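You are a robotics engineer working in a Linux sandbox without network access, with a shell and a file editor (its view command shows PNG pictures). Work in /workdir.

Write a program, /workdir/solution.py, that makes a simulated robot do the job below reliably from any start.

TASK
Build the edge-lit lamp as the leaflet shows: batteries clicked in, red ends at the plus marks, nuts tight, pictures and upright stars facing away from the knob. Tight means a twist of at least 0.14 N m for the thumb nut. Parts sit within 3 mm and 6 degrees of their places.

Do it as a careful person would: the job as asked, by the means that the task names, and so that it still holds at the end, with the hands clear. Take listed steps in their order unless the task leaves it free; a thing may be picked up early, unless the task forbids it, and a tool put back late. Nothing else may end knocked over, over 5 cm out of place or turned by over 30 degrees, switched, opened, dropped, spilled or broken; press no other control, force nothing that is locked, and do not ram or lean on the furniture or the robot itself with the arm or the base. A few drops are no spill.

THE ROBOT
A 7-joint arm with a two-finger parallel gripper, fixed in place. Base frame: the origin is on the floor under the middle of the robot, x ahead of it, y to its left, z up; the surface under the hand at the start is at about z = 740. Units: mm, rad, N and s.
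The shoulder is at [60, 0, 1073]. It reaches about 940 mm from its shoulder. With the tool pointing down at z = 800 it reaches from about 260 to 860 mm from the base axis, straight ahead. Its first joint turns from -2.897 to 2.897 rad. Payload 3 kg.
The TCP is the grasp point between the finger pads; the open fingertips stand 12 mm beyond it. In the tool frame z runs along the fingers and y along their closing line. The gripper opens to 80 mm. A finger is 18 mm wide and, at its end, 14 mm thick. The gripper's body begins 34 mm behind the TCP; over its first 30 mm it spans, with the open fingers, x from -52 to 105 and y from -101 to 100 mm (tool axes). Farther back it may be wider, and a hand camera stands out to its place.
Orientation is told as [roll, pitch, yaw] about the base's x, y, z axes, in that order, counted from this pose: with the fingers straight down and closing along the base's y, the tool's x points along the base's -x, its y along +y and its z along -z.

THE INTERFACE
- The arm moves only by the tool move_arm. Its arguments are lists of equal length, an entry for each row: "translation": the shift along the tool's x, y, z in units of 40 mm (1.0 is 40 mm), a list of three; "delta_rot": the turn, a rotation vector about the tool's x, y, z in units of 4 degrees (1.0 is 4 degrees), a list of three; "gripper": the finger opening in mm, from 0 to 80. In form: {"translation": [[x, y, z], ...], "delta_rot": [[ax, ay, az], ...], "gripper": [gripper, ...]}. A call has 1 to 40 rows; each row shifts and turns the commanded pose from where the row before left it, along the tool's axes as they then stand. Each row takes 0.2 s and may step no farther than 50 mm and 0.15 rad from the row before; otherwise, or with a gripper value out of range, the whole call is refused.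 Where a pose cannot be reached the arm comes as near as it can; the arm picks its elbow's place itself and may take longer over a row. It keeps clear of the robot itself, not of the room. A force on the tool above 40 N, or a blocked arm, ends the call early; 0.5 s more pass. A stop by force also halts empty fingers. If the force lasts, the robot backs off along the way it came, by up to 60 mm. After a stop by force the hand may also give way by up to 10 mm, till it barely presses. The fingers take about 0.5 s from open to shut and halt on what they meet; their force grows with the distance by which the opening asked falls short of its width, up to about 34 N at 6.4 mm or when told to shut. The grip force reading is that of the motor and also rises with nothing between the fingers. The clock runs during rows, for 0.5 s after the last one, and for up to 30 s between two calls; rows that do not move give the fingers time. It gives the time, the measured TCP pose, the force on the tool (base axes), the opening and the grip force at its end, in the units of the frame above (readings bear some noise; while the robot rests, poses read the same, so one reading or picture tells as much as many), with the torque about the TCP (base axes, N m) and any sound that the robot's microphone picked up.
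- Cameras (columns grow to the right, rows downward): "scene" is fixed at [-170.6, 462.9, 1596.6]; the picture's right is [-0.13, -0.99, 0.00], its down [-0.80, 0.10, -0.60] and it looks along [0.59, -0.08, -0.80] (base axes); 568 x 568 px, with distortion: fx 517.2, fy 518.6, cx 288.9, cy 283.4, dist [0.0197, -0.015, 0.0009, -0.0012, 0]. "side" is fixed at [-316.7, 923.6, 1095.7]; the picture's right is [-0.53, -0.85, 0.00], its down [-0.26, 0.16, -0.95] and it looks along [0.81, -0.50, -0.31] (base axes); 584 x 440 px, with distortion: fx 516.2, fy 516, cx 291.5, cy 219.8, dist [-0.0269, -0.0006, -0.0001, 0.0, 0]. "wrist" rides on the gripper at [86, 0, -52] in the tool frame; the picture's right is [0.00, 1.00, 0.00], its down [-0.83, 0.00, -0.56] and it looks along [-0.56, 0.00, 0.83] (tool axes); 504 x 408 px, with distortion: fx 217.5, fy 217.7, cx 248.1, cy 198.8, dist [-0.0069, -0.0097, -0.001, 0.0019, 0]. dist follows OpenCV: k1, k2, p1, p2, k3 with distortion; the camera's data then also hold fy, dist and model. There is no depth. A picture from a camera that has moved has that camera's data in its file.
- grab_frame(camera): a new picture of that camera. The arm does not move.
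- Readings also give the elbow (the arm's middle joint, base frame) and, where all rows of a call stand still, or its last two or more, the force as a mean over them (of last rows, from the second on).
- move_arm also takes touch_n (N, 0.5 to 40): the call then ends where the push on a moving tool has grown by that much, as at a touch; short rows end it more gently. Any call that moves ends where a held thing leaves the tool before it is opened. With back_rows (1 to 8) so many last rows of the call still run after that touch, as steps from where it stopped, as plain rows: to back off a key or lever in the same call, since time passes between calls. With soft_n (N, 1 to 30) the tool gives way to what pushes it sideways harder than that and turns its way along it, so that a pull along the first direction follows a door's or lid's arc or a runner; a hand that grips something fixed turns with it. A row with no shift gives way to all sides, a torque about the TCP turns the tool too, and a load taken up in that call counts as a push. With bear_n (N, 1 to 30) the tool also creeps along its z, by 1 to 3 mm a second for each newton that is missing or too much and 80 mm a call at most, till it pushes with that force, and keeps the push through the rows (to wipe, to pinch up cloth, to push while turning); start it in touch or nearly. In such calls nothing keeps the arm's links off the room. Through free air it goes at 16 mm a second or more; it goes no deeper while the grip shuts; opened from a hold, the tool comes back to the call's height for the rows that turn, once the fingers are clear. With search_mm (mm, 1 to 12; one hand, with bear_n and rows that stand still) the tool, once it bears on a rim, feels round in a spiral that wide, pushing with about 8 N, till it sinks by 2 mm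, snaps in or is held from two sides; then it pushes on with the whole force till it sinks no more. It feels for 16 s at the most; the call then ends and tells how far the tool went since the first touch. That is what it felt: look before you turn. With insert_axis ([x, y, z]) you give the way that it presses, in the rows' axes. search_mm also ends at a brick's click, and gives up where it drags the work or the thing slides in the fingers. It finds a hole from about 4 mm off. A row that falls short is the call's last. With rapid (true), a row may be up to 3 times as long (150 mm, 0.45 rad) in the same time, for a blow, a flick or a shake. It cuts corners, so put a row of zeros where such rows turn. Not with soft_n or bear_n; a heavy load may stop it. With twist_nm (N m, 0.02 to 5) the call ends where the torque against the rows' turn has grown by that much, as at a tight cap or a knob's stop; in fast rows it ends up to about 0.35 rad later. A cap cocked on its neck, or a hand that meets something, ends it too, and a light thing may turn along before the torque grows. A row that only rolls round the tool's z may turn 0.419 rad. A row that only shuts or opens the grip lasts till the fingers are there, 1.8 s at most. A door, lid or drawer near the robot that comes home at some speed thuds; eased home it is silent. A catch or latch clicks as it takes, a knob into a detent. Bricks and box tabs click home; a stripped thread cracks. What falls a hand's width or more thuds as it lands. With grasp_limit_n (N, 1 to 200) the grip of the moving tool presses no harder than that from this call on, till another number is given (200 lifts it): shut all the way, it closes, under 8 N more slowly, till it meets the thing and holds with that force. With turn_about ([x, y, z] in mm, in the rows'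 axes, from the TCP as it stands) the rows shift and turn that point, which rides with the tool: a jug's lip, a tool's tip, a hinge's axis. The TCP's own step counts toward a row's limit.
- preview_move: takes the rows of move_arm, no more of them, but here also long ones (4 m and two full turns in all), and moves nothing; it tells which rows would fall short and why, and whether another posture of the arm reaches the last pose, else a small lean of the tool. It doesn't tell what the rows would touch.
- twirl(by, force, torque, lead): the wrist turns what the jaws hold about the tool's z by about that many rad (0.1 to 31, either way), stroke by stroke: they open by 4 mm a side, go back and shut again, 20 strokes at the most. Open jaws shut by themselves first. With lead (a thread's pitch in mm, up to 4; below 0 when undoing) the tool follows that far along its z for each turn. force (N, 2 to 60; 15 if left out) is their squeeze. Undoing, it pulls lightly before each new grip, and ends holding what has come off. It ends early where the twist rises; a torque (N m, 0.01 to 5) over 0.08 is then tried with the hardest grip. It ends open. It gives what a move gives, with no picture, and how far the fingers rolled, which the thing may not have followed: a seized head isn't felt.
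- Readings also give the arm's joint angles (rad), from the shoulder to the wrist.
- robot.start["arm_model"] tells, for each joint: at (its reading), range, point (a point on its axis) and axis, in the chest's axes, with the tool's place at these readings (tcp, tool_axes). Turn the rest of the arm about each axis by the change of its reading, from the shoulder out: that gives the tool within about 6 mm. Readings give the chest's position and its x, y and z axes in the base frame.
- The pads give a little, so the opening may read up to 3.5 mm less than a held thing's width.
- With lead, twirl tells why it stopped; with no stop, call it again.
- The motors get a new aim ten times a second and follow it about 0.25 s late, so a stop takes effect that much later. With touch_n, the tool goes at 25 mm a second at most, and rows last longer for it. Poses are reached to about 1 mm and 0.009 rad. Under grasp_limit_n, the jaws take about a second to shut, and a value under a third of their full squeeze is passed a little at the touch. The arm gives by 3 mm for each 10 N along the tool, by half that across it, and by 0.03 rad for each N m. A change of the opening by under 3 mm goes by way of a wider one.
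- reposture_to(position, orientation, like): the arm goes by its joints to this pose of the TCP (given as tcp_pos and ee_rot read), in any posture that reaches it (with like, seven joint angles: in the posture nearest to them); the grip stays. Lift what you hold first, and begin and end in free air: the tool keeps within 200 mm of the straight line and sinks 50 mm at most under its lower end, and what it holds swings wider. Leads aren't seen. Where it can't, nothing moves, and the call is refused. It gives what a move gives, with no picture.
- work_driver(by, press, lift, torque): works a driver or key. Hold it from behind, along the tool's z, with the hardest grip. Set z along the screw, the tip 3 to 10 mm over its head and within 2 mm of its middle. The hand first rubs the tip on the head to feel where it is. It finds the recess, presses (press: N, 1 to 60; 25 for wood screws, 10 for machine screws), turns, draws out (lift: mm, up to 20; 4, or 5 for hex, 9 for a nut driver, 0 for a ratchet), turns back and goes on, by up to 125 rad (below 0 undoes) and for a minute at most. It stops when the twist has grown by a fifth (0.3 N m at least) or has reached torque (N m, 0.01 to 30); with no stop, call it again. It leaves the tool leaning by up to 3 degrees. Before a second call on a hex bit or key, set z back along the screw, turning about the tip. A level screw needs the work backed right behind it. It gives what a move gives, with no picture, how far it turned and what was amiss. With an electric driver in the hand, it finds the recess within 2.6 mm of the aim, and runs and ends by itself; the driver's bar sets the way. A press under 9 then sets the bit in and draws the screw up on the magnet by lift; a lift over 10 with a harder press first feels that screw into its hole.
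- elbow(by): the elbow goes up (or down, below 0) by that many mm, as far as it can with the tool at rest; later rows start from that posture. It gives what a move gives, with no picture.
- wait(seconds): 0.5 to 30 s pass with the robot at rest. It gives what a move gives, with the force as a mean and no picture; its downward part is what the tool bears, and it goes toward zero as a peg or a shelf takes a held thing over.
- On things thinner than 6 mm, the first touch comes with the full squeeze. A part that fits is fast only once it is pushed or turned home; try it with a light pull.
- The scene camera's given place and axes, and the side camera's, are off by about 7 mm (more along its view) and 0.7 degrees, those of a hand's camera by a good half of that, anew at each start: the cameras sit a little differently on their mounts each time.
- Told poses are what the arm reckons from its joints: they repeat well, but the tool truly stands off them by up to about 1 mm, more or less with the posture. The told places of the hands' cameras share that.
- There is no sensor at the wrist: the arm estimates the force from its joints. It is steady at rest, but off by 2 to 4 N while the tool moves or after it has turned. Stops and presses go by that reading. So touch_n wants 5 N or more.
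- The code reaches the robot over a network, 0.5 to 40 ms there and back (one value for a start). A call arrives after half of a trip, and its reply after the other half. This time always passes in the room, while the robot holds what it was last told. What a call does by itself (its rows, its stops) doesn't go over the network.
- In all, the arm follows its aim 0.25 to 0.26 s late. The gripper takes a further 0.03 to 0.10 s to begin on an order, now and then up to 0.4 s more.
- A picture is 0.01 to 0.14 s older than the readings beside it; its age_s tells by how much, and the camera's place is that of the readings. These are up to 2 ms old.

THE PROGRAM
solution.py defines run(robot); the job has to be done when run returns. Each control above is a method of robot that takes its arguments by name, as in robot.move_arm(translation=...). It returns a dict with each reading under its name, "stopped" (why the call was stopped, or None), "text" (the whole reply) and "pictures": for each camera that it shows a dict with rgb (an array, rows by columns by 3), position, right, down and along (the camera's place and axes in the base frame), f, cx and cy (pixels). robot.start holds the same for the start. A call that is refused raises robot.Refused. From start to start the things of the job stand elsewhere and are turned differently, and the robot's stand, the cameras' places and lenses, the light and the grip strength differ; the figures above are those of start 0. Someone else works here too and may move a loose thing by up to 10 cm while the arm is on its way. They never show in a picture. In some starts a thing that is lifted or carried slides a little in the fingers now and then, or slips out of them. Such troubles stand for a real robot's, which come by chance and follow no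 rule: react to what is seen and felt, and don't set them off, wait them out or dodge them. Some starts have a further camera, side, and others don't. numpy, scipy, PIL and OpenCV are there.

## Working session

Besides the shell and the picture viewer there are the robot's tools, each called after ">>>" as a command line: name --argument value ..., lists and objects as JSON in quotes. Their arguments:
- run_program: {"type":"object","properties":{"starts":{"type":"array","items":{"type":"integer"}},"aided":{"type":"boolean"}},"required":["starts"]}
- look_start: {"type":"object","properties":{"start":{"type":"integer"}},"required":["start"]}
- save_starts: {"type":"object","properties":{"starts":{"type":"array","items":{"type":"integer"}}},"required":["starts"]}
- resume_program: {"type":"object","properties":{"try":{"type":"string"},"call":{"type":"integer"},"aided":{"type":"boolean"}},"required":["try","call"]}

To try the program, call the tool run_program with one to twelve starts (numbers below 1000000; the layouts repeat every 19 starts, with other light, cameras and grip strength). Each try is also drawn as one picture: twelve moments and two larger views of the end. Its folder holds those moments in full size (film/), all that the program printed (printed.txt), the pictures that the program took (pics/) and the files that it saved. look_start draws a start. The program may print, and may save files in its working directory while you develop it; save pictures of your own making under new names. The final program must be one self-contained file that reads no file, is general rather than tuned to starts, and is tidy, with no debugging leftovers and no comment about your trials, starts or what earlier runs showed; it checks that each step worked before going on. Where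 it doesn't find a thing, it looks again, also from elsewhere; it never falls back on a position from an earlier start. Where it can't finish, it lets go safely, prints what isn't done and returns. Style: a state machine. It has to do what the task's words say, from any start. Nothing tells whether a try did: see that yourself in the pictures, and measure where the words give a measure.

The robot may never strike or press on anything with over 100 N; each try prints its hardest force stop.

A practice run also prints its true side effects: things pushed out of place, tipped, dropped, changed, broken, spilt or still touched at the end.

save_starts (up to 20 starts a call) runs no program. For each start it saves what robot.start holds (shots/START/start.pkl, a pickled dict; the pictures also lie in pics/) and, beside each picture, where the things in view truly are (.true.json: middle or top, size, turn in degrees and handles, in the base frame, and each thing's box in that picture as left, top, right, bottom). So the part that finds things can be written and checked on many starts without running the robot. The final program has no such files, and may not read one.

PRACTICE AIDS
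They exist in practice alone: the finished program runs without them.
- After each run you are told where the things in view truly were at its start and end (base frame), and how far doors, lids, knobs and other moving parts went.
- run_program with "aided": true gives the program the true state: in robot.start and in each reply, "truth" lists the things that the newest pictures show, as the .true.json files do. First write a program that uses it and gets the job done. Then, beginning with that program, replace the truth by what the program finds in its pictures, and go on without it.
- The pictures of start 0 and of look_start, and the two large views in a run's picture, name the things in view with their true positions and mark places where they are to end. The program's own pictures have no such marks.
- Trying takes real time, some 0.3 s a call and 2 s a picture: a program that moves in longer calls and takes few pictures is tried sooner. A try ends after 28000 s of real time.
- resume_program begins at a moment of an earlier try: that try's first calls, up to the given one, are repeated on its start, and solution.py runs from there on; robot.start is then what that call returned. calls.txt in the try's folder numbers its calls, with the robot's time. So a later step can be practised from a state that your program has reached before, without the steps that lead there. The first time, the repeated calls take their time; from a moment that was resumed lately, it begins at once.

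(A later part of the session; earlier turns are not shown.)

```bash
cd /workdir; cat src/f_finder.py src/g_kinds.py
```

```text
# ---------------------------------------------------------------------------- finding and measuring

RESTING = np.array([10, 10, 0.7, 0.004, 0.004, 0.15])


def ring(x, y, z, radius, count=8):
    angles = np.arange(count) * 2 * math.pi / count
    return np.c_[x + radius * np.cos(angles), y + radius * np.sin(angles), np.full(count, z)]


def frame(x, y, z):
    """Points along the four sides of a rectangle."""
    steps = np.array([-0.7, 0, 0.7])
    return np.vstack([lattice((-x, x), steps * y, z), lattice(steps * x, (-y, y), z)])


class Look:
    """How a thing looks from afar: groups of points with the shade that each group should show.

    A telling look is proof enough where a gleam or a tilt spoils the outline.
    """

    def __init__(self, marks, yaws, step=3.0, telling=False):
        self.marks, self.yaws, self.step, self.telling = marks, np.asarray(yaws, float), step, telling

    def matches(self, view, height, within, most):
        """The best few level poses at a height, each with a score up to 1."""
        shade, (anchor, *_) = self.marks[0]
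        rows, columns = np.nonzero((view.likeness(shade) > 0.5) & view.clear)
        seeds = view.ground(np.c_[columns, rows], height + anchor[2])
        seeds = np.unique(np.round(seeds[within(seeds), :2] / self.step), axis=0) * self.step
        seeds = seeds[::len(seeds) // 4000 + 1]
        yaws = np.tile(self.yaws, len(seeds))
        spots = np.repeat(in_plan(seeds), len(self.yaws)) - np.exp(1j * yaws) * complex(*anchor[:2])
        scores = np.ones(len(spots))
        for shade, points in self.marks:
            plan = spots[:, None] + np.exp(1j * yaws)[:, None] * in_plan(points)
            heights = np.broadcast_to(height + points[:, 2], plan.shape)
            share = view.probe(shade, np.stack([plan.real, plan.imag, heights], -1)).mean(1)
            keep = share > 0.45
            spots, yaws, scores = spots[keep], yaws[keep], (scores * share ** (1 / len(self.marks)))[keep]
        found = []
        while len(spots) and len(found) < most:
            best = scores.argmax()
            near = np.abs(spots - spots[best]) < 16
            alike = near & (scores > scores[best] - 0.02) & (np.abs(wrap(yaws - yaws[best])) < 0.6)
            spot, yaw = spots[alike].mean(), yaws[best] + wrap(yaws[alike] - yaws[best]).mean()
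            found.append((scores[best], flat(spot.real, spot.imag, height, yaw)))
            spots, yaws, scores = spots[~near], yaws[~near], scores[~near]
        return found


def turns(count, whole=2 * math.pi):
    return np.arange(count) * whole / count


def bar_look(tone):
    return Look([(tone, lattice((-55, 55), (-5, 5), 16)), (tone, lattice(np.arange(-44, 45, 11), (-5, 5), 16)),
                 ("not " + tone, lattice((-69, 69), 0, 12)), ("not " + tone, lattice((-40, 0, 40), (-20, 20), 8)),
                 ("pale", lattice((-70, -35, 0, 35, 70), (-28, 28), 0))],
                turns(48, math.pi))


def rack_look(with_panels):
    def slot(name, xs, zs):
        return lattice(xs, RACK_SLOTS[name], zs)

    return Look([
        ("pink", slot("pink pane", (24, 0, 45), (88, 78))), ("green", slot("green pane", range(-50, 51, 20), (40, 50))),
        ("blue", slot("blue pane", range(-45, 31, 15), (118, 136))),
        ("not green", slot("green pane", (-66, 66), (40, 52))), ("not blue", slot("blue pane", (-66, 66), (105, 115))),
        ("not blue", slot("blue pane", (-30, 0), 162)),
    ] + [("print", np.vstack([slot("left panel", (-62, 0, 62), 26), slot("right panel", (-62, 0, 62), 26),
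                              slot("long panel", (-88, 0, 88), 26)]))] * with_panels, turns(90), 4.0)


BASE_LOOK = Look([(tone + " dot", lattice((-74, 74), ROWS[tone], 0)) for tone in ("pink", "green", "blue")]
                 + [("black", lattice((-96, 96), (-74, 74), (15, 30))),
                    ("pale", np.vstack([lattice((-74, 74), (-26, 2), 0), lattice((-92, 92), (-30, 10), 0)]))], turns(120))
DECK_LOOK = Look([("black", np.vstack([(*KNOB, 26), ring(*KNOB, 26, 9, 3)])), ("wood", lattice((-45, 45), 52, 5)),
                  ("wood", frame(106, 81, 5)), ("not wood", frame(122, 97, 5))], turns(90))
BATTERY_LOOK = Look([("red", lattice((17, 20), 0, 2)), ("navy", lattice((-20, -12, -4, 5), 0, 2)),
                     ("not navy", np.vstack([lattice((-12, 0), (-14, 14), 0), (-33, 0, 0)])),
                     ("not red", np.vstack([lattice(18, (-14, 14), 0), (32, 0, 0), (0, 0, 2)]))], turns(36), 2.0)
NUT_LOOK = Look([("brass", np.vstack([(0, 0, 12), ring(0, 0, 12, 7)])), ("not brass", ring(0, 0, 9, 19))],
                [0], 2.0, telling=True)
NUT_FACE = np.vstack([(0, 0, 14), ring(0, 0, 14, 2.2), ring(0, 0, 14, 4.5)])
MAT_LOOK = Look([("grey", np.vstack([(0, 0, 3), frame(26, 37, 3)])), ("pale", frame(39, 50, 0))], turns(36, math.pi))


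def measure(body, views, others, sigma=RESTING, reaches=(6, 3, 2), pivot=None):
    """Fits a body's pose to the edges in the views; sigma holds about the pivot, by default the body's origin.

    Gives the pose, the share of the outline that was seen where it belongs, and the fit's uncertainty.
    A seventh unknown takes up the blur that makes a whole outline look fatter or thinner.
    """
    pivot = body.pose if pivot is None else pivot
    rest, change = inv(pivot) @ body.pose, np.zeros(7)
    cameras = [inv(view.pose) @ pivot for view in views]
    for reach in reaches:
        edges = [Edges(view, body.at(pivot @ nudge(change[:6]) @ rest), others, reach) for view in views]
        if sum(len(found.points) for found in edges) < 8:
            return body.pose, 0.0, sigma

        def misfit(seven):
            pose = nudge(seven[:6]) @ rest
            return np.concatenate([found.misfit(camera @ pose) for found, camera in zip(edges, cameras)]) + seven[6]

        change, doubt = least_squares(misfit, np.r_[sigma, 0.15], change)
    share = (np.abs(misfit(change)) < 0.8).sum() / sum(found.expected for found in edges)
    return pivot @ nudge(change[:6]) @ rest, share, doubt[:6]


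def track(body, view, others, sigma=RESTING):
    """Measures a body that may have shifted by some mm since it was last seen; gives its pose and share."""
    best = measure(body, [view], others, sigma)
    for x, y, yaw in ((0, 0, 0), (0, 4, 0), (0, -4, 0), (4, 0, 0), (-4, 0, 0), (0, 0, 0.04), (0, 0, -0.04)):
        if best[1] > (0.95 if body.name.endswith("bar") else 0.8):
            break
        again = measure(body.at(body.pose @ flat(x, y, 0, yaw)), [view], others, sigma, (12, 6, 3, 2))
        best = again if again[1] > best[1] + 0.05 else best
    return best[:2]


def extent(body, view, others):
    """How many points of a body's outline a view should show."""
    return Edges(view, body, others, 2).expected


def exposure(body, view, others):
    """The part of a body that lies open in a view, from 0 to 1."""
    points = 0.9 * body.points[::len(body.points) // 200 + 1] + 0.1 * body.points.mean(0)
    pixels = view.project(apply(body.pose, points))
    _, owners = view.tones(pixels, [body, *others])
    return (view.shows(pixels) & np.isin(owners, [id(solid) for solid in body.solids])).mean()


def in_line(view, body, others):
    """Whether the line of sight to a body passes through the middle of one of the others."""
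    def way_to(thing):
        return apply(thing.pose, thing.corners.mean(0)) - view.pose[:3, 3]

    return any(norm(np.cross(unit(way_to(body)), way_to(other))) < 16 for other in others)


def upside_down(nut, view, presumed):
    """Whether a standing nut has its bore on top, which shows as a play of light on an otherwise plain face."""
    light = view.colours(view.project(apply(nut.pose, NUT_FACE))).sum(-1)
    return np.ptp(light) > (0.3 if presumed else 0.8) * light.mean()


def coverage(body, view, others):
    """By how many pixels those that show a body's shade where it should show outnumber those that don't."""
    shade, outline = body.solids[0].shade, view.project(apply(body.pose, body.corners))
    pixels = lattice(*(np.arange(max(low, 0), min(high, size), 1.5) for low, high, size
                       in zip(outline.min(0), outline.max(0), view.clear.shape[::-1])), 0)[:, :2]
    _, owners = view.tones(pixels, [body, *others])
    pixels = pixels[view.shows(pixels) & np.isin(owners, [id(solid) for solid in body.solids if solid.shade == shade])]
    return (2 * view.read(view.likeness(shade), pixels) - 1).sum() * 1.5 ** 2


def recognise(body, view, others, upset):
    """Measures a body, which if upset may lie in any posture; gives it as it lies, its share and the uncertainty."""
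    def fit(twin, spin):
        pose, share, doubt = measure(twin.at(body.pose @ turn(z=spin)), [view], others)
        twin = twin.at(flat(*pose[:3, 3], yaw_of(pose)))
        return twin, share, doubt

    def evidence(found):
        twin, share, _ = found
        return ((share - 0.5) * extent(twin, view, others) * (1.0 if twin.lies_like(body) else 0.85)
                + 0.1 * coverage(twin, view, others))

    if not (upset and body.postures):
        return fit(body, 0.0)
    fits = [fit(twin, spin) for twin in body.postures for spin in twin.spins]
    twin, share, doubt = max([fit(body, 0.0)] + [found for found in fits if found[1] > 0.55], key=evidence)
    if body.name == "nut" and len(twin.spins) == 1:
        upright, _, inverted = body.postures
        twin = (inverted if upside_down(twin, view, body.solids is inverted.solids) else upright).at(twin.pose)
    return twin, share, doubt


def slide_of_sheet(view, sheet, margin):
    """The pose of a plain sheet, seen edge-on, that has slid between the fingers; None if it sits as before.

    The sheet's rim shows as a narrow ridge, with a step in colour at each of its corners.
    """
    pads = view.tool @ shift(z=4)
    corners = apply(inv(pads) @ sheet.pose, np.unique(sheet.corners * [1, 0, 1], axis=0))
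    corners = corners[np.argsort(np.angle((corners - corners.mean(0)) @ [1, 0, 1j]))]
    eye = apply(inv(pads), view.pose[:3, 3])
    sides = [(a, b) for a, b in zip(corners, np.roll(corners, -1, 0)) if np.cross(b - a, eye - a)[1] > 0]
    ends = np.unique(np.vstack(sides), axis=0)
    points = np.vstack([ends] + [a + (b - a) * np.linspace(0, 1, 25)[1:-1, None] for a, b in sides])
    slides = lattice(np.arange(-8, 8.1), np.arange(-1.5, 7, 1.5), np.arange(-0.4, 0.401, 0.01))
    moved = (points @ [1, 0, 1j]) * np.exp(-1j * slides[:, 2:]) + in_plan(slides)[:, None]
    moved = np.stack([moved.real, np.broadcast_to(points[:, 1], moved.shape), moved.imag], -1)
    local = apply(inv(view.pose) @ pads, moved)
    where, aside = view.pixels(local), (2 * view.focal[0] / local[..., 2:] + 2) * [1, 0]
    middle, left, right, above, below = (view.colours(where + step) for step in (0, -aside, aside, (0, -1.5), (0, 1.5)))
    seen = (where[..., 1] > 3) & (where[..., 1] < view.project(apply(view.tool, (29, 0, -33)))[1] - 4)
    ridge = np.minimum(np.minimum(norm(middle - left, axis=-1), norm(middle - right, axis=-1)) / 0.12, 1)
    step = np.minimum(norm(above - below, axis=-1) / 0.15, 1)
    rim = (seen * (ridge - 0.3 - step))[:, len(ends):].reshape(len(slides), len(sides), -1)
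    lengths = np.abs(np.gradient(where[:, len(ends):, 1].reshape(rim.shape), axis=2))
    scores = ((rim * lengths).sum((1, 2)) + 20 * (seen * (step - 0.5))[:, :len(ends)].sum(1)
              - np.abs(slides) @ [1.5, 2, 60])
    x, z, pitch = slides[scores.argmax()]
    note(' sheet', x, z, round(pitch, 2), round(scores.max() - scores[(np.abs(slides) < (2.5, 2.5, 0.035)).all(1)].max()))
    if scores.max() < scores[(np.abs(slides) < (2.5, 2.5, 0.035)).all(1)].max() + margin:
        return None
    return pads @ shift(x, 0, z) @ turn(y=pitch) @ inv(pads) @ sheet.pose


# ---------------------------------------------------------------------------- grips and steps

HALF_TURN = turn(z=math.pi)
SIDES = (0.0, math.pi)
SKEWS = (0.0, 0.3, -0.3, 0.6, -0.6, 0.9, -0.9)
PRESS_HOVER = 4.0


class Grip:
    """The tool's pose on a part as it holds, and as it picks; only a direct grip can fit the part."""

    def __init__(self, cost, width, hold, skew=0.0, direct=True, roll=0.0):
        self.cost, self.width, self.hold, self.direct = cost, width, hold, direct
        self.span = width / math.cos(skew) + 19 * abs(math.tan(skew)) / hold[2, 2] ** 2 + 12 * abs(roll)
        tips = apply(hold, (0, 0, FINGERTIP))
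        self.pick = shift(*tips + 12 * abs(roll) * UP) @ turn(z=skew) @ turn(x=roll) @ shift(*-tips) @ hold

    def higher(self, height):
        twin = copy.copy(self)
        twin.pick = raised(self.pick, height)
        return twin


def reaching_down(x, y, tips, yaw, lean):
    """A tool pose whose lowest fingertip corner is at a height."""
    return hand_at((x, y, tips + FINGERTIP * math.cos(lean) + 9.5 * abs(math.sin(lean))), yaw, lean)


def bar_grips(tips):
    """A bar is held by its upper half, so that the fingers pass its neighbours. Gripped askew, it turns into line."""
    grips = [Grip(abs(x) / 60 + 2 * abs(lean) + 8 * abs(skew), 14, reaching_down(x, 0, tips, yaw, lean), skew, not skew)
             for x, yaw, lean, skew in product((0, -14, 14, -28, 28, -48, 48), SIDES, (0, 0.2, -0.2, -0.4, -0.62), SKEWS)]
    return grips + [Grip(2 + abs(x) / 60 + 2 * abs(lean) + 5 * abs(roll), 14, reaching_down(x, 0, 6, yaw, lean), 0, False, roll)
                    for x, yaw, lean, roll in product((0, -45, 45), SIDES, (0, -0.3, -0.55), (0.2, -0.2, 0.38, -0.38))]


def battery_grips():
    """A battery is held only with the pads well down its sides, or by its ends."""
    grips = []
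    for x, yaw, lean, skew in product((0, -6, 6, -16, 16), SIDES, (0, 0.2, -0.2, -0.4, -0.6), SKEWS):
        hold = reaching_down(x, 0, -7.3, yaw, lean)
        grips.append(Grip(abs(x) / 10 + 2 * abs(lean) + 3 * abs(skew), 14, hold, skew, abs(x) < 10 and not skew))
    return grips + [Grip(1 + abs(lean) + 3 * abs(skew), 48, reaching_down(0, 0, -6, yaw + math.pi / 2, lean), skew, False)
                    for yaw, lean, skew in product(SIDES, (0, 0.2, -0.2, -0.3, -0.4, -0.55, -0.68), (0, 0.2, -0.2))]


def panel_grips(length):
    grips = []
    for x, yaw, lean in product(np.linspace(-1, 1, 9) * (length / 2 - 20), SIDES, (0, 0.15, 0.3, 0.45, -0.2, -0.4)):
        pose = reaching_down(x, 0, 15, yaw, lean)
        end = apply(inv(pose), lattice(math.copysign(length / 2, pose[0, 0]), 0, (0, 33)))
        seen = apply(inv(MOUNT), end)
        hidden = (np.abs(seen[:, 1]) > 0.8 * seen[:, 2]).any()
        grips.append(Grip(abs(x) / 80 + abs(lean) + 2 * hidden, 4, pose))
    return grips


def pane_grips(tone):
    corners = np.array(PANE_TOPS[tone], float)
    spots = np.vstack([corners, (corners[1:] + corners[:-1]) / 2])
    inward = unit((0, corners[:, 1].mean() - 40) - spots)
    leans = (0, 0.3, 0.55, 0.66, 0.75, -0.3, -0.55, -0.66, -0.75, -0.85, -0.95, -1.15)
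    return [Grip(abs(x) / 60 + abs(lean) + (10 - depth) / 6, 4, hand_at((x, 0, z), yaw, lean))
            for depth in (10, 4) for (x, z), yaw, lean in product(spots + depth * inward, SIDES, leans)]


def deck_grips():
    return [Grip(2 * abs(lean) + 1 - math.cos(yaw + math.pi / 2), 28, reaching_down(*KNOB, DECK_THICKNESS + 2, yaw, lean))
            for yaw, lean in product(turns(24), (0, -0.2, -0.35, -0.5, -0.65))]


def nut_grips():
    return [Grip(3 * abs(lean), 21, reaching_down(0, 0, 3, yaw, lean), direct=lean == 0)
            for yaw, lean in product(turns(12), (0, -0.25, -0.45, -0.65))]


def post_grips():
    return [Grip(2 * abs(lean), 20, reaching_down(math.copysign(100, x), math.copysign(75, y), 13, yaw, lean))
            for (x, y), yaw, lean in product(STUDS, turns(4), (0, -0.25))]


def pushes(y, tips, gap, leans):
    """Places for the fingers side by side across a thing's y, leaning along it."""
    return [Grip(abs(lean - leans[0]), gap, reaching_down(0, y, tips, side * math.pi / 2, side * lean))
            for side, lean in product((1, -1), leans)]


def top_of(part):
    """The point nearest to the middle of a part's top."""
    top = part.points[part.points[:, 2] > part.points[:, 2].max() - 0.3]
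    return top[norm(top - top.mean(0), axis=1).argmin()]


def presses(x, y, z):
    """Places for the shut fingers just above a point."""
    return [Grip(abs(math.cos(yaw)), 0, reaching_down(x, y, z + PRESS_HOVER, yaw, 0)) for yaw in turns(8)]


BEHIND_GREEN_PANE = [grip for y, tips in product((62, 67), (48, 58)) for grip in pushes(y, tips, 30, (0.2, 0.35, 0.5))]
BEFORE_RACK_STEP = pushes(6, 15, 50, (0.0, 0.15, 0.3))
BEYOND_DECK_SLOT = pushes(ROWS["green"] + 3, DECK_THICKNESS - 3, 0, (0.65,))[1:]


class Kind(Body):
    """A kind of part. It lies with its origin at rest above the table, and goes in by depth, one of its ends first."""

    def __init__(self, name, solids, grips, depth, flips, ends=(), look=None, rest=0.0, count=1):
        super().__init__(name, solids)
        self.grips, self.flips = sorted(grips, key=lambda grip: grip.cost), flips
        self.ends, self.look, self.rest, self.count = ends, look, rest, count
        self.release, self.rise = RELEASES.get(name, (np.eye(4), 0.0))
        self.depth = depth - self.release[2, 3]
        self.leans = LEANS.get(name.split()[-1], [np.eye(4)])
        self.place, self.spins, self.slack = np.eye(4), [0.0], 0.0

    def askew(self, lean):
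        """Whether a lean in its seat is too much to leave."""
        middle = (0, 0, self.corners[:, 2].max() / 2)
        return len(self.leans) > 1 and (abs(apply(lean, middle)[1]) > 2.0 or abs(offset(np.eye(4), lean)[3]) > 0.1)

    def posture(self, roll, better, turning, spins, slack=0.0):
        """Adds a way of lying. With the turning grips, the part can be set down within a slack of the better one."""
        low, high = apply(roll, self.corners).min(0), apply(roll, self.corners).max(0)
        place, (length, width, height) = shift(*(low + high) / [-2, -2, np.inf] - low * UP) @ roll, high - low
        plain = [Grip(abs(x) / 60 + 2 * abs(lean) + 8 * abs(skew), width,
                      reaching_down(x, 0, max(2, height - 20), yaw, lean), skew, False)
                 for x, yaw, lean, skew in product({0, *span(0, length // 60 * 14), *span(0, length // 60 * 24)},
                                                   SIDES, (0, 0.2, -0.2, -0.4, -0.62), SKEWS)]
        twin = Kind(self.name, [solid.placed(place) for solid in self.solids], turning(place) + plain, 0,
                    [np.eye(4)] if slack else self.flips, look=self.look)
        twin.place, twin.better, twin.spins, twin.slack = place, better, turns(spins), slack
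        self.postures = twin.postures = self.postures or [self]
        self.postures.append(twin)
        return twin

    def lies_like(self, other):
        return self.solids is other.solids and (len(self.spins) == 1 or self.pose[:3, 0] @ other.pose[:3, 0] > 0.9)

    def turned(self, spot):
        """The poses in which to let go of a toppled part, so that it comes to lie in the better posture at a spot."""
        poses = [spot @ turn(x=self.slack) @ self.better.place @ flip @ inv(self.place) for flip in self.flips]
        return [raised(pose, spot[2, 3] - apply(pose, self.corners)[:, 2].min()) for pose in poses]

    def settled(self, pose):
        """The part as it comes to lie when let go at a pose."""
        if self.better is None or pose[2, 2] > 0.9:
            return self.at(pose)
        level = max((pose @ self.place @ flip @ inv(self.better.place) for flip in self.flips), key=lambda p: p[2, 2])
        return self.better.at(flat(*level[:2, 3], apply(pose, self.corners)[:, 2].min(), yaw_of(level)))


def with_bar_postures(bar):
    """The hand can't roll near the table, so a toppled bar is stood on its end and laid down anew."""
    def at_ends(width, sides, place=np.eye(4)):
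        return [Grip(0.75 + lean, width, place @ reaching_down(48 * math.cos(yaw), 0, 2, yaw, lean))
                for yaw, lean in product(sides, (-0.75, -0.62))]

    standing = bar.posture(turn(y=-math.pi / 2), bar, lambda place: at_ends(14, [0.0], place), 2)
    bar.posture(turn(x=math.pi / 2), standing, lambda _: at_ends(18, SIDES), 2)
    bar.posture(turn(x=math.pi), standing, lambda _: at_ends(14, SIDES), 1)
    return bar


def with_nut_postures(nut):
    """A toppled nut is turned about the line of the grip, by most of a quarter turn at a time."""
    def across(height):
        tools = [reaching_down(0, 0, 1.2, side * math.pi / 2, lean) for side, lean in product((1, -1), (-0.78, 0.49))]
        return [Grip(0, 21, shift(y=tool[1, 2] * (tool[2, 3] - height) / tool[2, 2]) @ tool) for tool in tools]

    on_side = nut.posture(turn(x=math.pi / 2), nut, lambda _: across(10.6), 12, 0.3)
    nut.posture(turn(x=math.pi), on_side, lambda _: across(8.0), 1, 0.3)
    return nut


def make_kinds():
    def ends(length):
        return lattice(span(0, length / 2), 0, 0)

    one_way, either_way = [np.eye(4)], [np.eye(4), HALF_TURN]
    kinds = [
        Kind("battery", battery_solids(), battery_grips(), 8, one_way, (), BATTERY_LOOK, 7.0, len(CLIPS)),
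        Kind("deck", deck_solids(), deck_grips(), STUD_TOP - POST_HEIGHT, one_way, np.c_[STUDS, np.zeros(4)],
             DECK_LOOK, BATTEN_HEIGHT),
        with_nut_postures(Kind("nut", nut_solids(), nut_grips(), STUD_TOP - DECK_TOP, [turn(z=a) for a in turns(8)],
                               (), NUT_LOOK, count=len(STUDS))),
    ]
    for tone in ROWS:
        bar = Kind(f"{tone} bar", bar_solids(tone), bar_grips(8 if tone == "pink" else 10), 5.8, either_way, ends(120), bar_look(tone))
        kinds.append(with_bar_postures(bar))
        kinds.append(Kind(f"{tone} pane", pane_solids(tone), pane_grips(tone), DECK_TOP - GROOVE_FLOOR, one_way, ends(116)))
    for name, (length, tone) in PANELS.items():
        kinds.append(Kind(name, panel_solids(length, tone), panel_grips(length), POST_HEIGHT,
                          one_way if name == "star panel" else either_way, ends(length)))
    return {kind.name: kind for kind in kinds}


# The leaflet's steps: a kind of part and its pose in the lamp. The middle bar goes first to leave the fingers room.
STEPS = (
    [(f"{tone} bar", shift(y=ROWS[tone])) for tone in ("pink", "blue", "green")]
    + [("battery", shift(x, CLIP_ROW, CLIP_HEIGHT)) for x in CLIPS]
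    + [("long panel", shift(y=77)), ("left panel", flat(-102, 0, 0, math.pi / 2)),
       ("right panel", flat(102, 0, 0, math.pi / 2)), ("star panel", shift(y=-77)), ("deck", shift(z=POST_HEIGHT))]
    + [("nut", shift(x, y, DECK_TOP)) for x, y in STUDS]
    + [(f"{tone} pane", shift(0, ROWS[tone], GROOVE_FLOOR)) for tone in ("blue", "pink", "green")]
)
# Where a close neighbour leaves the fingers no room, a part is lowered leaning away from it, raised so far that the
# fingers open above the neighbour, and left to settle by itself.
RELEASES = {"blue bar": (shift(0, -0.55, 1.4) @ turn(x=-0.2), 2.5), "green bar": (shift(0, 0.55, 1.4) @ turn(x=0.2), 2.5),
            "pink pane": (shift(0, 0.6, 13) @ turn(x=0.055), 0.0), "green pane": (shift(0, 0.5, 9) @ turn(x=0.04), 0.0)}
# How a part may stand in its seat: a bar can wedge between its walls, and a pane leans within the play of its slot.
LEANS = {"bar": [np.eye(4)] + [shift(0, side * 0.84, 2) @ turn(x=side * 0.29) for side in (-1, 1)],
         "pane": [shift(z=10) @ turn(x=roll) @ shift(z=-10) for roll in sorted(0.037 * np.arange(-5, 6), key=abs)]}
```

```bash
cd /workdir; cat src/h_bench.py src/i_worker.py
```

```text
# ---------------------------------------------------------------------------- the bench

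# The leaflet leans back from beyond this distance from the shoulder.
BACK_LIMIT, BACK_SLOPE = 865.0, 0.5
NEAREST_PART, FARTHEST_PART, FARTHEST_STATION = 250.0, 885.0, 930.0
# With fewer points of its outline in view, a thing can't be told.
LEAST_EXTENT = 25
STATIONS = ("base", "rack", "mat", "deck")
# Balls round the wrist and the forearm: how far along the sixth axis and back along the fifth, and their radius.
FOREARM = np.array([(0, 0, 62), (45, 0, 58), (85, 0, 58), (80, 70, 48), (65, 140, 48), (0, 170, 62)])


class Bench:
    """What is known about the things on the table."""

    def __init__(self, chain):
        self.chain, self.kinds = chain, make_kinds()
        self.table = 740.0
        self.base, self.rack = Kind("base", base_solids(), post_grips(), 0, ()), Body("rack", rack_solids())
        self.mat = Body("mat", mat_solids())
        self.battens = Body("battens", [box((-80, 80), (-96, 96), (-BATTEN_HEIGHT, 0), "unknown")])
        self.loose, self.fitted = [self.kinds[name].at(None) for name in RACK_SLOTS], {}
        # The kinds of which a part was lost, and so may have toppled.
        self.upset = set()

    def bodies(self, *without):
        everything = [self.base, self.rack, self.mat, self.battens, *self.loose, *self.fitted.values()]
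        return [body for body in everything if body.pose is not None and not any(body is other for other in without)]

    def cloud(self, *without):
        return np.vstack([np.zeros((0, 3))] + [apply(body.pose, body.points) for body in self.bodies(*without)])

    def named(self, name):
        return [part for part in self.loose if part.name == name]

    def racked(self):
        return [part for part in self.loose if part.name in RACK_SLOTS
                and (part.pose is None or norm((part.pose - self.slot(part.name))[:2, 3]) < 15)]

    def slot(self, name):
        return self.rack.pose @ shift(y=RACK_SLOTS[name])

    def remove(self, part):
        self.loose = [other for other in self.loose if other is not part]
        self.fitted = {step: other for step, other in self.fitted.items() if other is not part}

    def missing(self, name):
        fitted = sum(part.name == name for part in self.fitted.values())
        return self.kinds[name].count - fitted - len(self.named(name))

    def lamp(self):
        """What shows of the lamp from above: its deck once that is on, and its base until then."""
        return next((part for part in self.fitted.values() if part.name == "deck"), self.base)

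    def move_lamp(self, pose):
        """Shifts and turns the whole lamp so that what shows of it comes to a pose."""
        shown = self.lamp().pose
        change = flat(*pose[:2, 3], shown[2, 3], yaw_of(pose)) @ inv(shown)
        for body in (self.base, *self.fitted.values()):
            body.pose = change @ body.pose

    def move_rack(self, pose):
        racked, self.rack.pose = self.racked(), pose
        for part in racked:
            part.pose = self.slot(part.name)

    def filled_rack(self):
        """The rack and what stands in it, as one body."""
        solids = [solid.placed(shift(y=RACK_SLOTS[part.name])) for part in self.racked() for solid in part.solids]
        return Body("rack", self.rack.solids + solids, self.rack.pose)

    def ground_under(self, point):
        """The height of what a small part would lie on at a place."""
        deck = next((part for part in [*self.fitted.values(), *self.loose] if part.name == "deck"), None)
        for body, top in ((deck, DECK_THICKNESS), (self.base, 0.0), (self.mat, MAT_THICKNESS)):
            if body and body.pose is not None and (np.abs(apply(inv(body.pose), point)) < body.corners.max(0))[:2].all():
                return body.pose[2, 3] + top
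        return self.table

    def _settled(self, body, pose, view):
        """The pose at which a small part looks the same in a view, but lies on what is under it."""
        if body.name in STATIONS:
            return pose
        ray = pose[:3, 3] - view.pose[:3, 3]
        return shift(*ray * (self.ground_under(pose[:3, 3]) - self.table) / ray[2]) @ pose

    def search(self, body, look, height, views, most=1, near=None, least=0.6, known=()):
        """The body as it lies wherever the views show it, the surest first; known places are tried as well."""
        def within(points):
            if near is not None:
                return norm(points[:, :2] - near[:2], axis=1) < 130 + np.abs(body.corners).max()
            farthest = FARTHEST_STATION if body.name in STATIONS else FARTHEST_PART
            return (self.chain.distance(points) > NEAREST_PART) & (self.chain.distance(points) < farthest)

        found, things = [], []
        others = self.bodies(body, *([self.rack, *self.racked()] if body.name == "rack" else self.named(body.name)))
        kin = [part for part in self.fitted.values() if part.name == body.name and part is not body]
        fixtures = [other for other in others if other in (self.rack, self.battens) and body.name != "deck"]
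        for view in views:
            guesses = [(score, body.at(self._settled(body, pose, view)))
                       for score, pose in look.matches(view, height, within, most + 1)]
            for score, guess in guesses + [(1.2, part) for part in known]:
                thing, share, doubt = recognise(guess, view, others, body.name in self.upset)
                proven = share > least or look.telling and 0.95 < score <= 1
                distinct = thing.apart(kin, 1.5 * np.abs(body.corners).max()) and not in_line(view, thing, kin)
                if (proven and distinct and exposure(thing, view, others) > 0.4
                        and all(other.distance(thing.pose[None, :3, 3] + 3 * UP) > 0 for other in fixtures)):
                    found.append((score * max(share, 0.5) - 0.1 * norm(doubt[:2]), thing))
        for _, thing in sorted(found, key=lambda match: -match[0]):
            if thing.apart(things, 16):
                things.append(thing)
        return things[:most]

    def find_rack(self, views):
        """Looks for the rack by its panes; false if the views don't show it."""
        look = rack_look(with_panels=len(self.racked()) == len(RACK_SLOTS))
        found = self.search(self.filled_rack(), look, self.table + RACK_FLOOR, views)
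        if found:
            self.move_rack(found[0].pose)
        return bool(found)

    def find_parts(self, views, only_missing=False):
        """Renews the list of loose parts as far as the views show the table."""
        for kind in self.kinds.values():
            known = self.named(kind.name)
            wanted = self.missing(kind.name) + len(known)
            if kind.look is None or wanted <= 0 or only_missing and wanted == len(known):
                continue
            unseen = [part for part in known if all(exposure(part, view, self.bodies(part)) < 0.85 for view in views)]
            found = self.search(kind, kind.look, self.table + kind.rest, views, kind.count + 1, known=known)
            parts = (unseen + [part for part in found if part.apart(unseen, 16)])[:wanted]
            self.loose = [part for part in self.loose if part.name != kind.name] + parts
            if kind.name == "deck" and parts and self.battens.pose is None:
                self.battens.pose = parts[0].pose

    def overreach(self, points):
        """How far the points stand out into where the leaflet may be."""
        return (self.chain.distance(points) - BACK_SLOPE * (points[:, 2] - self.table)).max() - BACK_LIMIT

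    def hand_points(self, tool, gap, held=None):
        points = [apply(tool, fingers(round(gap)).corners), apply(tool, PALM.corners)]
        return np.vstack(points + ([apply(tool @ held.pose, held.corners)] if held else []))

    def room(self, tool, gap, cloud):
        """The clearance of the fingers, and that of the rest of the hand."""
        return (fingers(round(gap)).at(tool).distance(cloud),
                min(PALM.at(tool).distance(cloud), apply(tool, PALM.corners)[:, 2].min() - self.table))

    def arm_room(self, joints, cloud):
        """The clearance of the wrist and the forearm."""
        tool, points, axes = self.chain.forward(joints)
        hub = apply(tool, (0, 0, -self.chain.wrist_back))
        centres = np.vstack([points[5] + FOREARM[:, :2] @ [axes[5], -axes[4]], (points[5] + hub) / 2])
        radii = np.r_[FOREARM[:, 2], FOREARM[0, 2]]
        tall = cloud[cloud[:, 2] > (centres[:, 2] - radii).min() - FAR]
        return (norm(tall[:, None] - centres, axis=2) - radii).min(initial=FAR)


# ---------------------------------------------------------------------------- moving and looking

TRAVEL_HEIGHTS = (62, 80, 105, 135, 175, 215, 260, 310)
SAFE_DESCENT = 55.0


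class Worker:
    """The arm at the bench: it travels clear of what is known, and looks."""

    def __init__(self, robot):
        self.arm = Arm(robot)
        self.chain = self.arm.chain
        self.bench = Bench(self.chain)
        self.mount = MOUNT
        self.held, self.held_gap = None, 0.0

    def picture(self):
        return View(self.arm.picture("wrist"), self.arm.pose[:3, 3], self.arm.gap, self.mount)

    def go(self, *goals, **options):
        self.arm.move(*goals, **options)
        self._check()

    def _check(self):
        if self.held and self.arm.gap < self.held_gap - 2.5:
            name, self.held = self.held.name, None
            raise Setback(f"the {name} slipped out of the fingers")
        if self.arm.stopped:
            raise Setback(f"a move was {self.arm.stopped}")

    def _aloft(self, pose, height):
        """The way from a pose up to a height within reach, and in from the leaflet."""
        bench, gap = self.bench, self.arm.opening
        high = raised(pose, max(0.0, bench.table + height - bench.hand_points(pose, gap, self.held)[:, 2].min()))
        inward = unit((self.chain.shoulder - high[:3, 3]) * [1, 1, 0])
        high = shift(*inward * 1.1 * max(0.0, self.chain.stretch(high) - FULL_STRETCH)) @ high
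        return [high, shift(*inward * max(0.0, bench.overreach(bench.hand_points(high, gap, self.held)))) @ high]

    def _free_room(self, joints, cloud):
        """The clearance of the arm, the hand and what it holds, on their way through the air."""
        bench, tool = self.bench, self.chain.forward(joints)[0]
        points = bench.hand_points(tool, self.arm.opening, self.held)
        return min(*bench.room(tool, self.arm.opening, cloud), bench.arm_room(joints, cloud),
                   25 - bench.overreach(points), points[:, 2].min() - bench.table - 35,
                   self.held.at(tool @ self.held.pose).distance(cloud) if self.held else FAR)

    def _way_room(self, start, end, cloud):
        return min(self._free_room(joints, cloud) for joints in np.linspace(start, end, 3 + int(np.abs(end - start).max() / 0.07)))

    def travel(self, goal):
        """Goes up as far as needed, across by the joints, and down to a pose."""
        cloud, ways = self.bench.cloud(), []
        for height in TRAVEL_HEIGHTS:
            out, back = self._aloft(self.arm.aim, height), self._aloft(goal, height)
            start, end = self.chain.solve(out[1]), self.chain.solve(back[1])
            if end is not None:
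                room = self._way_room(self.arm.joints if start is None else start, end, cloud)
                ways.append((min(room, 14), -height, out, back, end))
                if room >= 14:
                    break
        if not ways:
            raise Setback("a place is out of reach")
        _, _, out, back, end = max(ways, key=lambda way: way[:2])
        out = [pose for pose, before in zip(out, [self.arm.aim, *out]) if norm((pose - before)[:3, 3]) > 2]
        if out:
            self.go(*out)
        self.arm.swing(back[1], end)
        self._check()
        if norm((back[0] - back[1])[:3, 3]) > 2:
            self.go(back[0], speed=80)
        self.go(goal, rest=1, speed=SAFE_DESCENT)

    def view_of(self, point, side=0.0, distance=260.0):
        """A picture of a point from well above it, from the robot's side or another."""
        cloud, yaws = self.bench.cloud(), self.chain.bearing(point) + side + np.array([0, 0.5, -0.5])
        for lift, yaw, lean in product((0, 45, 90, 150), yaws, (-0.3, -0.1, 0.1, 0.3)):
            tool = hand_at((0, 0, 0), yaw, lean)
            tool[:3, 3] = point - apply(tool @ MOUNT, (0, -0.2 * distance, distance))
            tool = raised(tool, lift + max(0.0, self.bench.table + 175 - tool[2, 3]))
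            joints = self.chain.solve(tool) if self.chain.stretch(tool) < FULL_STRETCH - 10 else None
            if joints is not None and self._free_room(joints, cloud) > 14:
                self.travel(tool)
                return self.picture()
        raise Setback("there is no place to look from")

    def sweep(self, bearings, distance):
        """Pictures of the table from high above."""
        views, self.arm.opening = [], 0.0
        for bearing in sorted(bearings, reverse=self.chain.bearing(self.arm.pose[:3, 3]) > np.mean(bearings)):
            tool = hand_at(self.chain.around(bearing, distance, self.bench.table + 320), bearing, -0.22)
            if self.chain.solve(tool) is not None:
                self.travel(tool)
                views.append(self.picture())
        return views

    def stand_clear(self):
        bearing = self.chain.bearing(self.arm.pose[:3, 3])
        self.travel(hand_at(self.chain.around(bearing, 450, self.bench.table + 300), bearing))

    def _outline_of_base(self, view):
        """The base's edges in one view, wherever in it the base shows."""
        base, sigma = self.bench.base, np.array([5, 5, 8, 0.01, 0.01, 0.03])
        matches = BASE_LOOK.matches(view, base.pose[2, 3], lambda points: norm(points - base.pose[:3, 3], axis=1) < 240, 2)
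        for guess in [pose for _, pose in matches] + [base.pose]:
            pose, share, _ = measure(base.at(guess), [view], [], sigma, (10, 6, 3, 2))
            if share > 0.75:
                return Edges(view, base.at(pose), [], 2)
        raise Setback("the base was not seen from above")

    def _fit_mount(self, outlines):
        """The camera's pose on the tool and the base's pose that suit all views, with the base at its known height."""
        base = self.bench.base

        def misfit(twelve):
            mount, pose = MOUNT @ nudge(twelve[:6]), base.pose @ nudge(twelve[6:])
            return np.concatenate([edges.misfit(inv(edges.view.tool @ mount) @ pose) for edges in outlines])

        sigma = np.array([4, 4, 4, 0.007, 0.007, 0.007, 10, 10, 0.1, 0.002, 0.002, 0.1])
        change, _ = least_squares(misfit, sigma, rounds=10)
        if np.percentile(np.abs(misfit(change)), 80) > 1.0:
            raise Setback("the base did not show alike from all sides")
        return MOUNT @ nudge(change[:6]), base.pose @ nudge(change[6:])

    def calibrate(self):
        """Finds the camera's true place on the tool by turning over the base, and the table's height by touch."""
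        bench, arm, base, outlines = self.bench, self.arm, self.bench.base, []
        base.pose = flat(*base.pose[:2, 3], bench.table + PLATE_HEIGHT, yaw_of(base.pose))
        bearing = self.chain.bearing(base.pose[:3, 3])
        above = self.chain.around(bearing, min(730.0, self.chain.distance(base.pose[:3, 3])), bench.table + 125)
        for yaw in (-0.5, 0.0, 0.5, 1.0):
            self.travel(hand_at(above, bearing + yaw * math.pi))
            outlines.append(self._outline_of_base(self.picture()))
        _, base.pose = self._fit_mount(outlines)
        spot = min(apply(base.pose, lattice((-15, 15), (-50, 10), FINGERTIP)), key=self.chain.distance)
        arm.opening = 0.0
        self.go(*(hand_at(spot + height * UP, bearing + math.pi) for height in (35, 15)), rest=2, speed=SAFE_DESCENT)
        if arm.feel(-35 * UP):
            raise Setback("the base plate was not felt")
        base.pose[2, 3] = arm.pose[2, 3] - FINGERTIP - 0.2
        bench.table = base.pose[2, 3] - PLATE_HEIGHT
        self.go(raised(arm.aim, 10))
        self.mount, base.pose = self._fit_mount(outlines)
```

```bash
cd /workdir; cat src/j_planner.py
```

```text
# ---------------------------------------------------------------------------- choosing grips

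HOVER = 45.0
EASY_GRIPS = 12


class Plan:
    """A part, the grip to take it with, and the pose that it is to get."""

    def __init__(self, part, grip, opening, goal, cost):
        self.part, self.grip, self.opening, self.goal, self.cost = part, grip, opening, goal, cost


def strain(bench, tool, gap, cloud, least, leeway=35.0):
    """How awkward it is to come straight down to a tool pose; infinite where that can't be done."""
    chain, poses = bench.chain, [raised(tool, height) for height in (0, 12, 28, HOVER)]
    slack = FULL_STRETCH - max(map(chain.stretch, poses))
    if slack < 0 or bench.overreach(bench.hand_points(tool, gap)) > leeway:
        return math.inf
    near = cloud[norm(cloud - tool[:3, 3], axis=1) < 330]
    finger_room, palm_room = np.min([bench.room(pose, gap, near) for pose in poses], 0)
    joints = chain.solve(tool, 0.16) if finger_room > least and palm_room > 2 else None
    arm_room = -1 if joints is None else bench.arm_room(joints, cloud)
    if arm_room < 0:
        return math.inf
    return sum(2 * max(0.0, 1 - room / ample) ** 2
               for room, ample in ((finger_room, 3), (palm_room, 7), (palm_room, 14), (arm_room, 20), (slack, 12)))


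def pick_strain(bench, part, grip, cloud):
    """The strain of a pick, and the opening to come down with."""
    tool, points = part.pose @ grip.pick, apply(part.pose, part.points)
    if PALM.at(tool).distance(points) < 4:
        return math.inf, None
    for spare, extra in ((14, 0.0), (9, 0.3), (5, 1.0)):
        cost = strain(bench, tool, min(80.0, grip.span + spare), cloud, 0.3, max(35.0, bench.overreach(points)))
        if cost < math.inf:
            jostles = not grip.direct and part.at(tool @ inv(grip.hold)).distance(cloud) < 0
            return cost + extra + 3 * jostles, grip.span + spare
    return math.inf, None


def best_plan(bench, parts, goals, direct=True, clutter=np.zeros((0, 3))):
    """The easiest way to bring one of the parts to one of the goals, or None."""
    best = None
    for part in parts:
        cloud = np.vstack([bench.cloud(part), clutter])
        above = cloud[cloud[:, 2] > apply(part.pose, part.corners)[:, 2].min() + 1.5]
        for grip in part.grips:
            if best and grip.cost >= best.cost - 0.1:
                break
            cost, opening = pick_strain(bench, part, grip, above) if grip.direct or not direct else (math.inf, None)
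            for goal in goals:
                if grip.cost + cost < (best.cost - 0.1 if best else math.inf):
                    total = grip.cost + cost + strain(bench, goal @ grip.hold, grip.width, cloud, 0.0)
                    if total < (best.cost if best else math.inf):
                        best = Plan(part, grip, opening, goal, total)
    return best


def best_slide(bench, way):
    """The easiest grip on a post with which the base can be led along a way, or None."""
    base, cloud, best = bench.base, bench.cloud(bench.base), None
    for grip in base.grips:
        cost, opening = pick_strain(bench, base, grip, cloud)
        for pose in way[::-2]:
            if grip.cost + cost < (best.cost if best else math.inf):
                cost = max(cost, strain(bench, pose @ grip.hold, grip.width, cloud, 0.0))
        if grip.cost + cost < (best.cost if best else math.inf):
            best = Plan(base, grip, opening, way[-1], grip.cost + cost)
    return best


def best_push(bench, body, grips):
    """The easiest of the places from which the fingers can push a body, or None."""
    cloud = bench.cloud(body, bench.battens) if body.name == "deck" else bench.cloud()
    costs = [grip.cost + strain(bench, body.pose @ grip.hold, grip.width, cloud, 1.5) for grip in grips]
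    return grips[np.argmin(costs)] if min(costs) < math.inf else None


def can_take(bench, part, cloud):
    """Whether one of a part's easier direct grips is free."""
    grips = [grip for grip in part.grips if grip.direct][:EASY_GRIPS]
    return any(pick_strain(bench, part, grip, cloud)[0] < 2 for grip in grips)


# ---------------------------------------------------------------------------- choosing places

CELL = 5.0
CLUTTER_HEIGHTS = (15.0, 33.0)
STUD_REACH = 788.0
TWIRL_RADIUS, TWIRL_HEIGHT = 120.0, 95.0
# The green pane goes in from the side, best from the lamp's left; the wrist is then about here in the lamp's plan.
WRIST_AT_GREEN_PANE = -195 - 40j
BASE_OUTLINE = in_plan(np.vstack([lattice((-110, 110), np.linspace(-85, 85, 12), 0),
                                  lattice(np.linspace(-110, 110, 15), (-85, 85), 0)]))


def best_spots(spots, merits, count):
    """The spots of most merit that lie well apart."""
    for _ in range(count):
        if len(spots):
            spot = spots[merits.argmax()]
            yield spot
            apart = np.abs(spots - spot) > 50
            spots, merits = spots[apart], merits[apart]


class Floor:
    """A plan of the table, with the cells that show something other than the table or a known thing."""

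    def __init__(self, bench, views):
        self.bench = bench
        self.corner = in_plan(bench.base.pose[:3, 3]) - (700 + 700j)
        steps = np.arange(0, 1400, CELL)
        self.spots = self.corner + steps + 1j * steps[:, None]
        points = np.stack([self.spots.real, self.spots.imag, np.full(self.spots.shape, bench.table)], -1)
        bare = np.max([view.probe("table", points, unseen=0.0) for view in views], 0) > 0.5
        self.strange = np.zeros(bare.shape, np.uint8)
        strange = ~bare & (self.clearance(bench.bodies()) > 25)
        self.strange = cv2.morphologyEx(strange.astype(np.uint8), cv2.MORPH_OPEN, np.ones((2, 2), np.uint8))

    def _cells(self, spots):
        cells = (spots - self.corner) / CELL
        return np.clip(np.rint(np.stack([cells.real, cells.imag], -1)), 0, len(self.spots) - 1).astype(np.int32)

    def clearance(self, bodies, strange=1):
        """Each cell's distance from the bodies and, as a rule, from anything strange."""
        taken = self.strange * strange
        for body in bodies:
            cv2.fillConvexPoly(taken, cv2.convexHull(self._cells(in_plan(apply(body.pose, body.corners)))), 1)
        return CELL * cv2.distanceTransform(1 - taken, cv2.DIST_L2, 5)

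    def read(self, plan, spots):
        cells = self._cells(spots)
        return plan[cells[..., 1], cells[..., 0]]

    def clutter(self, part):
        """Points on the rims of whatever strange things there are, except close to a part."""
        rims = self.spots[self.strange > cv2.erode(self.strange, np.ones((3, 3), np.uint8))]
        rims = rims[np.abs(rims - in_plan(apply(part.pose, part.points[::12]))[:, None]).min(0) > 35]
        return np.vstack([np.c_[rims.real, rims.imag, np.full(len(rims), self.bench.table + z)] for z in CLUTTER_HEIGHTS])

    def margins(self, spots, yaws):
        """For places of the base: by how much the hand can reach all studs and twirl there clear of the panes."""
        bench = self.bench
        studs = spots[:, None] + np.exp(1j * yaws)[:, None] * in_plan(STUDS)
        cloud = bench.cloud()
        tall = cKDTree(np.vstack([cloud[cloud[:, 2] > bench.table + TWIRL_HEIGHT], bench.chain.shoulder])[:, :2])
        room = tall.query(np.stack([studs.real, studs.imag], -1), distance_upper_bound=2 * TWIRL_RADIUS)[0]
        return np.minimum(STUD_REACH - np.abs(studs - in_plan(bench.chain.shoulder)), room - TWIRL_RADIUS).min(1)

    def base_margin(self):
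        pose = self.bench.base.pose
        return self.margins(in_plan([pose[:3, 3]]), np.array([yaw_of(pose)]))[0]

    def _poorness(self, spots, yaws):
        """How poor the places are for building the lamp; infinite where that can't be done."""
        margins = self.margins(spots, yaws)
        wrist = np.abs(spots + np.exp(1j * yaws) * WRIST_AT_GREEN_PANE - in_plan(self.bench.chain.shoulder))
        costs = 10 * (wrist > 745) + np.maximum(0, 520 - wrist) / 30 - np.minimum(margins, 25) / 40
        return np.where(margins > 7, costs, np.inf)

    @staticmethod
    def _gaps(parts, spots, yaws):
        """How far each part lies from the base at each of its places."""
        gaps = np.zeros((len(parts), len(spots)))
        for row, part in zip(gaps, parts):
            local = (in_plan(apply(part.pose, part.points[::12]))[:, None] - spots) / np.exp(1j * yaws)
            row[:] = np.maximum(np.abs(local.real) - 110, np.abs(local.imag) - 85).min(0)
        return gaps

    def base_way(self, small):
        """Poses along which the base can slide to a good place, and which of the small parts are in its way."""
        bench, start = self.bench, self.bench.base.pose
        moves = lattice(range(-24, 25), range(-24, 25), range(-20, 21))
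        spots, yaws = in_plan(start[:3, 3]) + 10 * in_plan(moves), yaw_of(start) + 0.1 * moves[:, 2]
        plan = self.clearance(bench.bodies(bench.base, *small))
        rooms = self.read(plan, spots[:, None] + np.exp(1j * yaws)[:, None] * BASE_OUTLINE).min(1)
        free = (rooms >= CELL) | (norm(moves, axis=1) < 2.5) & (rooms >= rooms[len(rooms) // 2])
        moves, spots, yaws, rooms = moves[free], spots[free], yaws[free], rooms[free]
        first, gaps = norm(moves, axis=1).argmin(), self._gaps(small, spots, yaws)
        brushed = gaps < np.minimum(8, gaps[:, [first]])
        tolls = 1 + 0.5 * brushed.sum(0) + 3 * np.maximum(0, 1 - rooms / 25) ** 2
        a, b = cKDTree(moves).query_pairs(1.8, output_type="ndarray").T
        lengths = norm((moves[a] - moves[b]) * [0.1, 0.1, 0.15], axis=1) * (tolls[a] + tolls[b]) / 2
        costs, before = csgraph.dijkstra(coo_matrix((lengths, (a, b)), (len(moves),) * 2), False, first, True)
        costs += self._poorness(spots, yaws) + (gaps < 22).sum(0) + np.where(rooms < 2 * CELL, np.inf, 0)
        if costs.min() == np.inf:
            raise Setback("there is no place within reach for the base")
        path = [costs.argmin()]
        while path[0] != first:
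            path.insert(0, before[path[0]])
        blocks = brushed[:, path].any(1) | (gaps[:, path[-1]] < 22)
        return ([flat(spots[i].real, spots[i].imag, start[2, 3], yaws[i]) for i in path],
                [part for part, blocked in zip(small, blocks) if blocked])

    def parking(self, part, shunned=()):
        """Poses for a part on bare table within easy reach, clear of the shunned bodies too."""
        bench = self.bench
        plan = np.minimum(self.clearance(bench.bodies(part)), self.clearance(shunned, strange=0) - 17)
        tall = self.clearance([bench.base, bench.rack, *shunned])
        distances = np.abs(self.spots - in_plan(bench.chain.shoulder))
        spots = self.spots[(distances > 400) & (distances < 740) & (plan > 20)]
        ease = (np.minimum(self.read(tall, spots), 70) / 4 - np.abs(spots - in_plan(bench.base.pose[:3, 3])) / 60)
        poses, cloud = [], np.vstack([bench.cloud(part)] + [apply(body.pose, body.points) for body in shunned[-1:]])
        for yaw in turns(4, math.pi):
            outline = spots[:, None] + np.exp(1j * yaw) * in_plan(part.points[::12])
            room = self.read(plan, outline).min(1, initial=np.inf)
            merits = (np.minimum(room, 35) + ease)[room > 15]
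            places = (flat(spot.real, spot.imag, bench.table + part.rest, yaw) for spot in best_spots(spots[room > 15], merits, 4))
            place = next((place for place in places if can_take(bench, part.at(place), cloud)), None)
            poses += [] if place is None else [place, place @ HALF_TURN]
        return poses

    def clearings(self, part, posture):
        """Poses for a part in a posture at the most open places: those in which it could be taken again, and all."""
        bench, poses = self.bench, []
        plan, cloud = self.clearance(bench.bodies(part)), np.vstack([bench.cloud(part), self.clutter(part)])
        distances = np.abs(self.spots - in_plan(bench.chain.shoulder))
        within = (distances > 340) & (distances < 700) & (plan > 25)
        for spot in best_spots(self.spots[within], plan[within], 9):
            poses += [flat(spot.real, spot.imag, bench.table, yaw) for yaw in turns(8)
                      if self.read(plan, spot + np.exp(1j * yaw) * in_plan(posture.points[::12])).min() > 12]
        return [pose for pose in poses if can_take(bench, posture.at(pose), cloud)], poses
```

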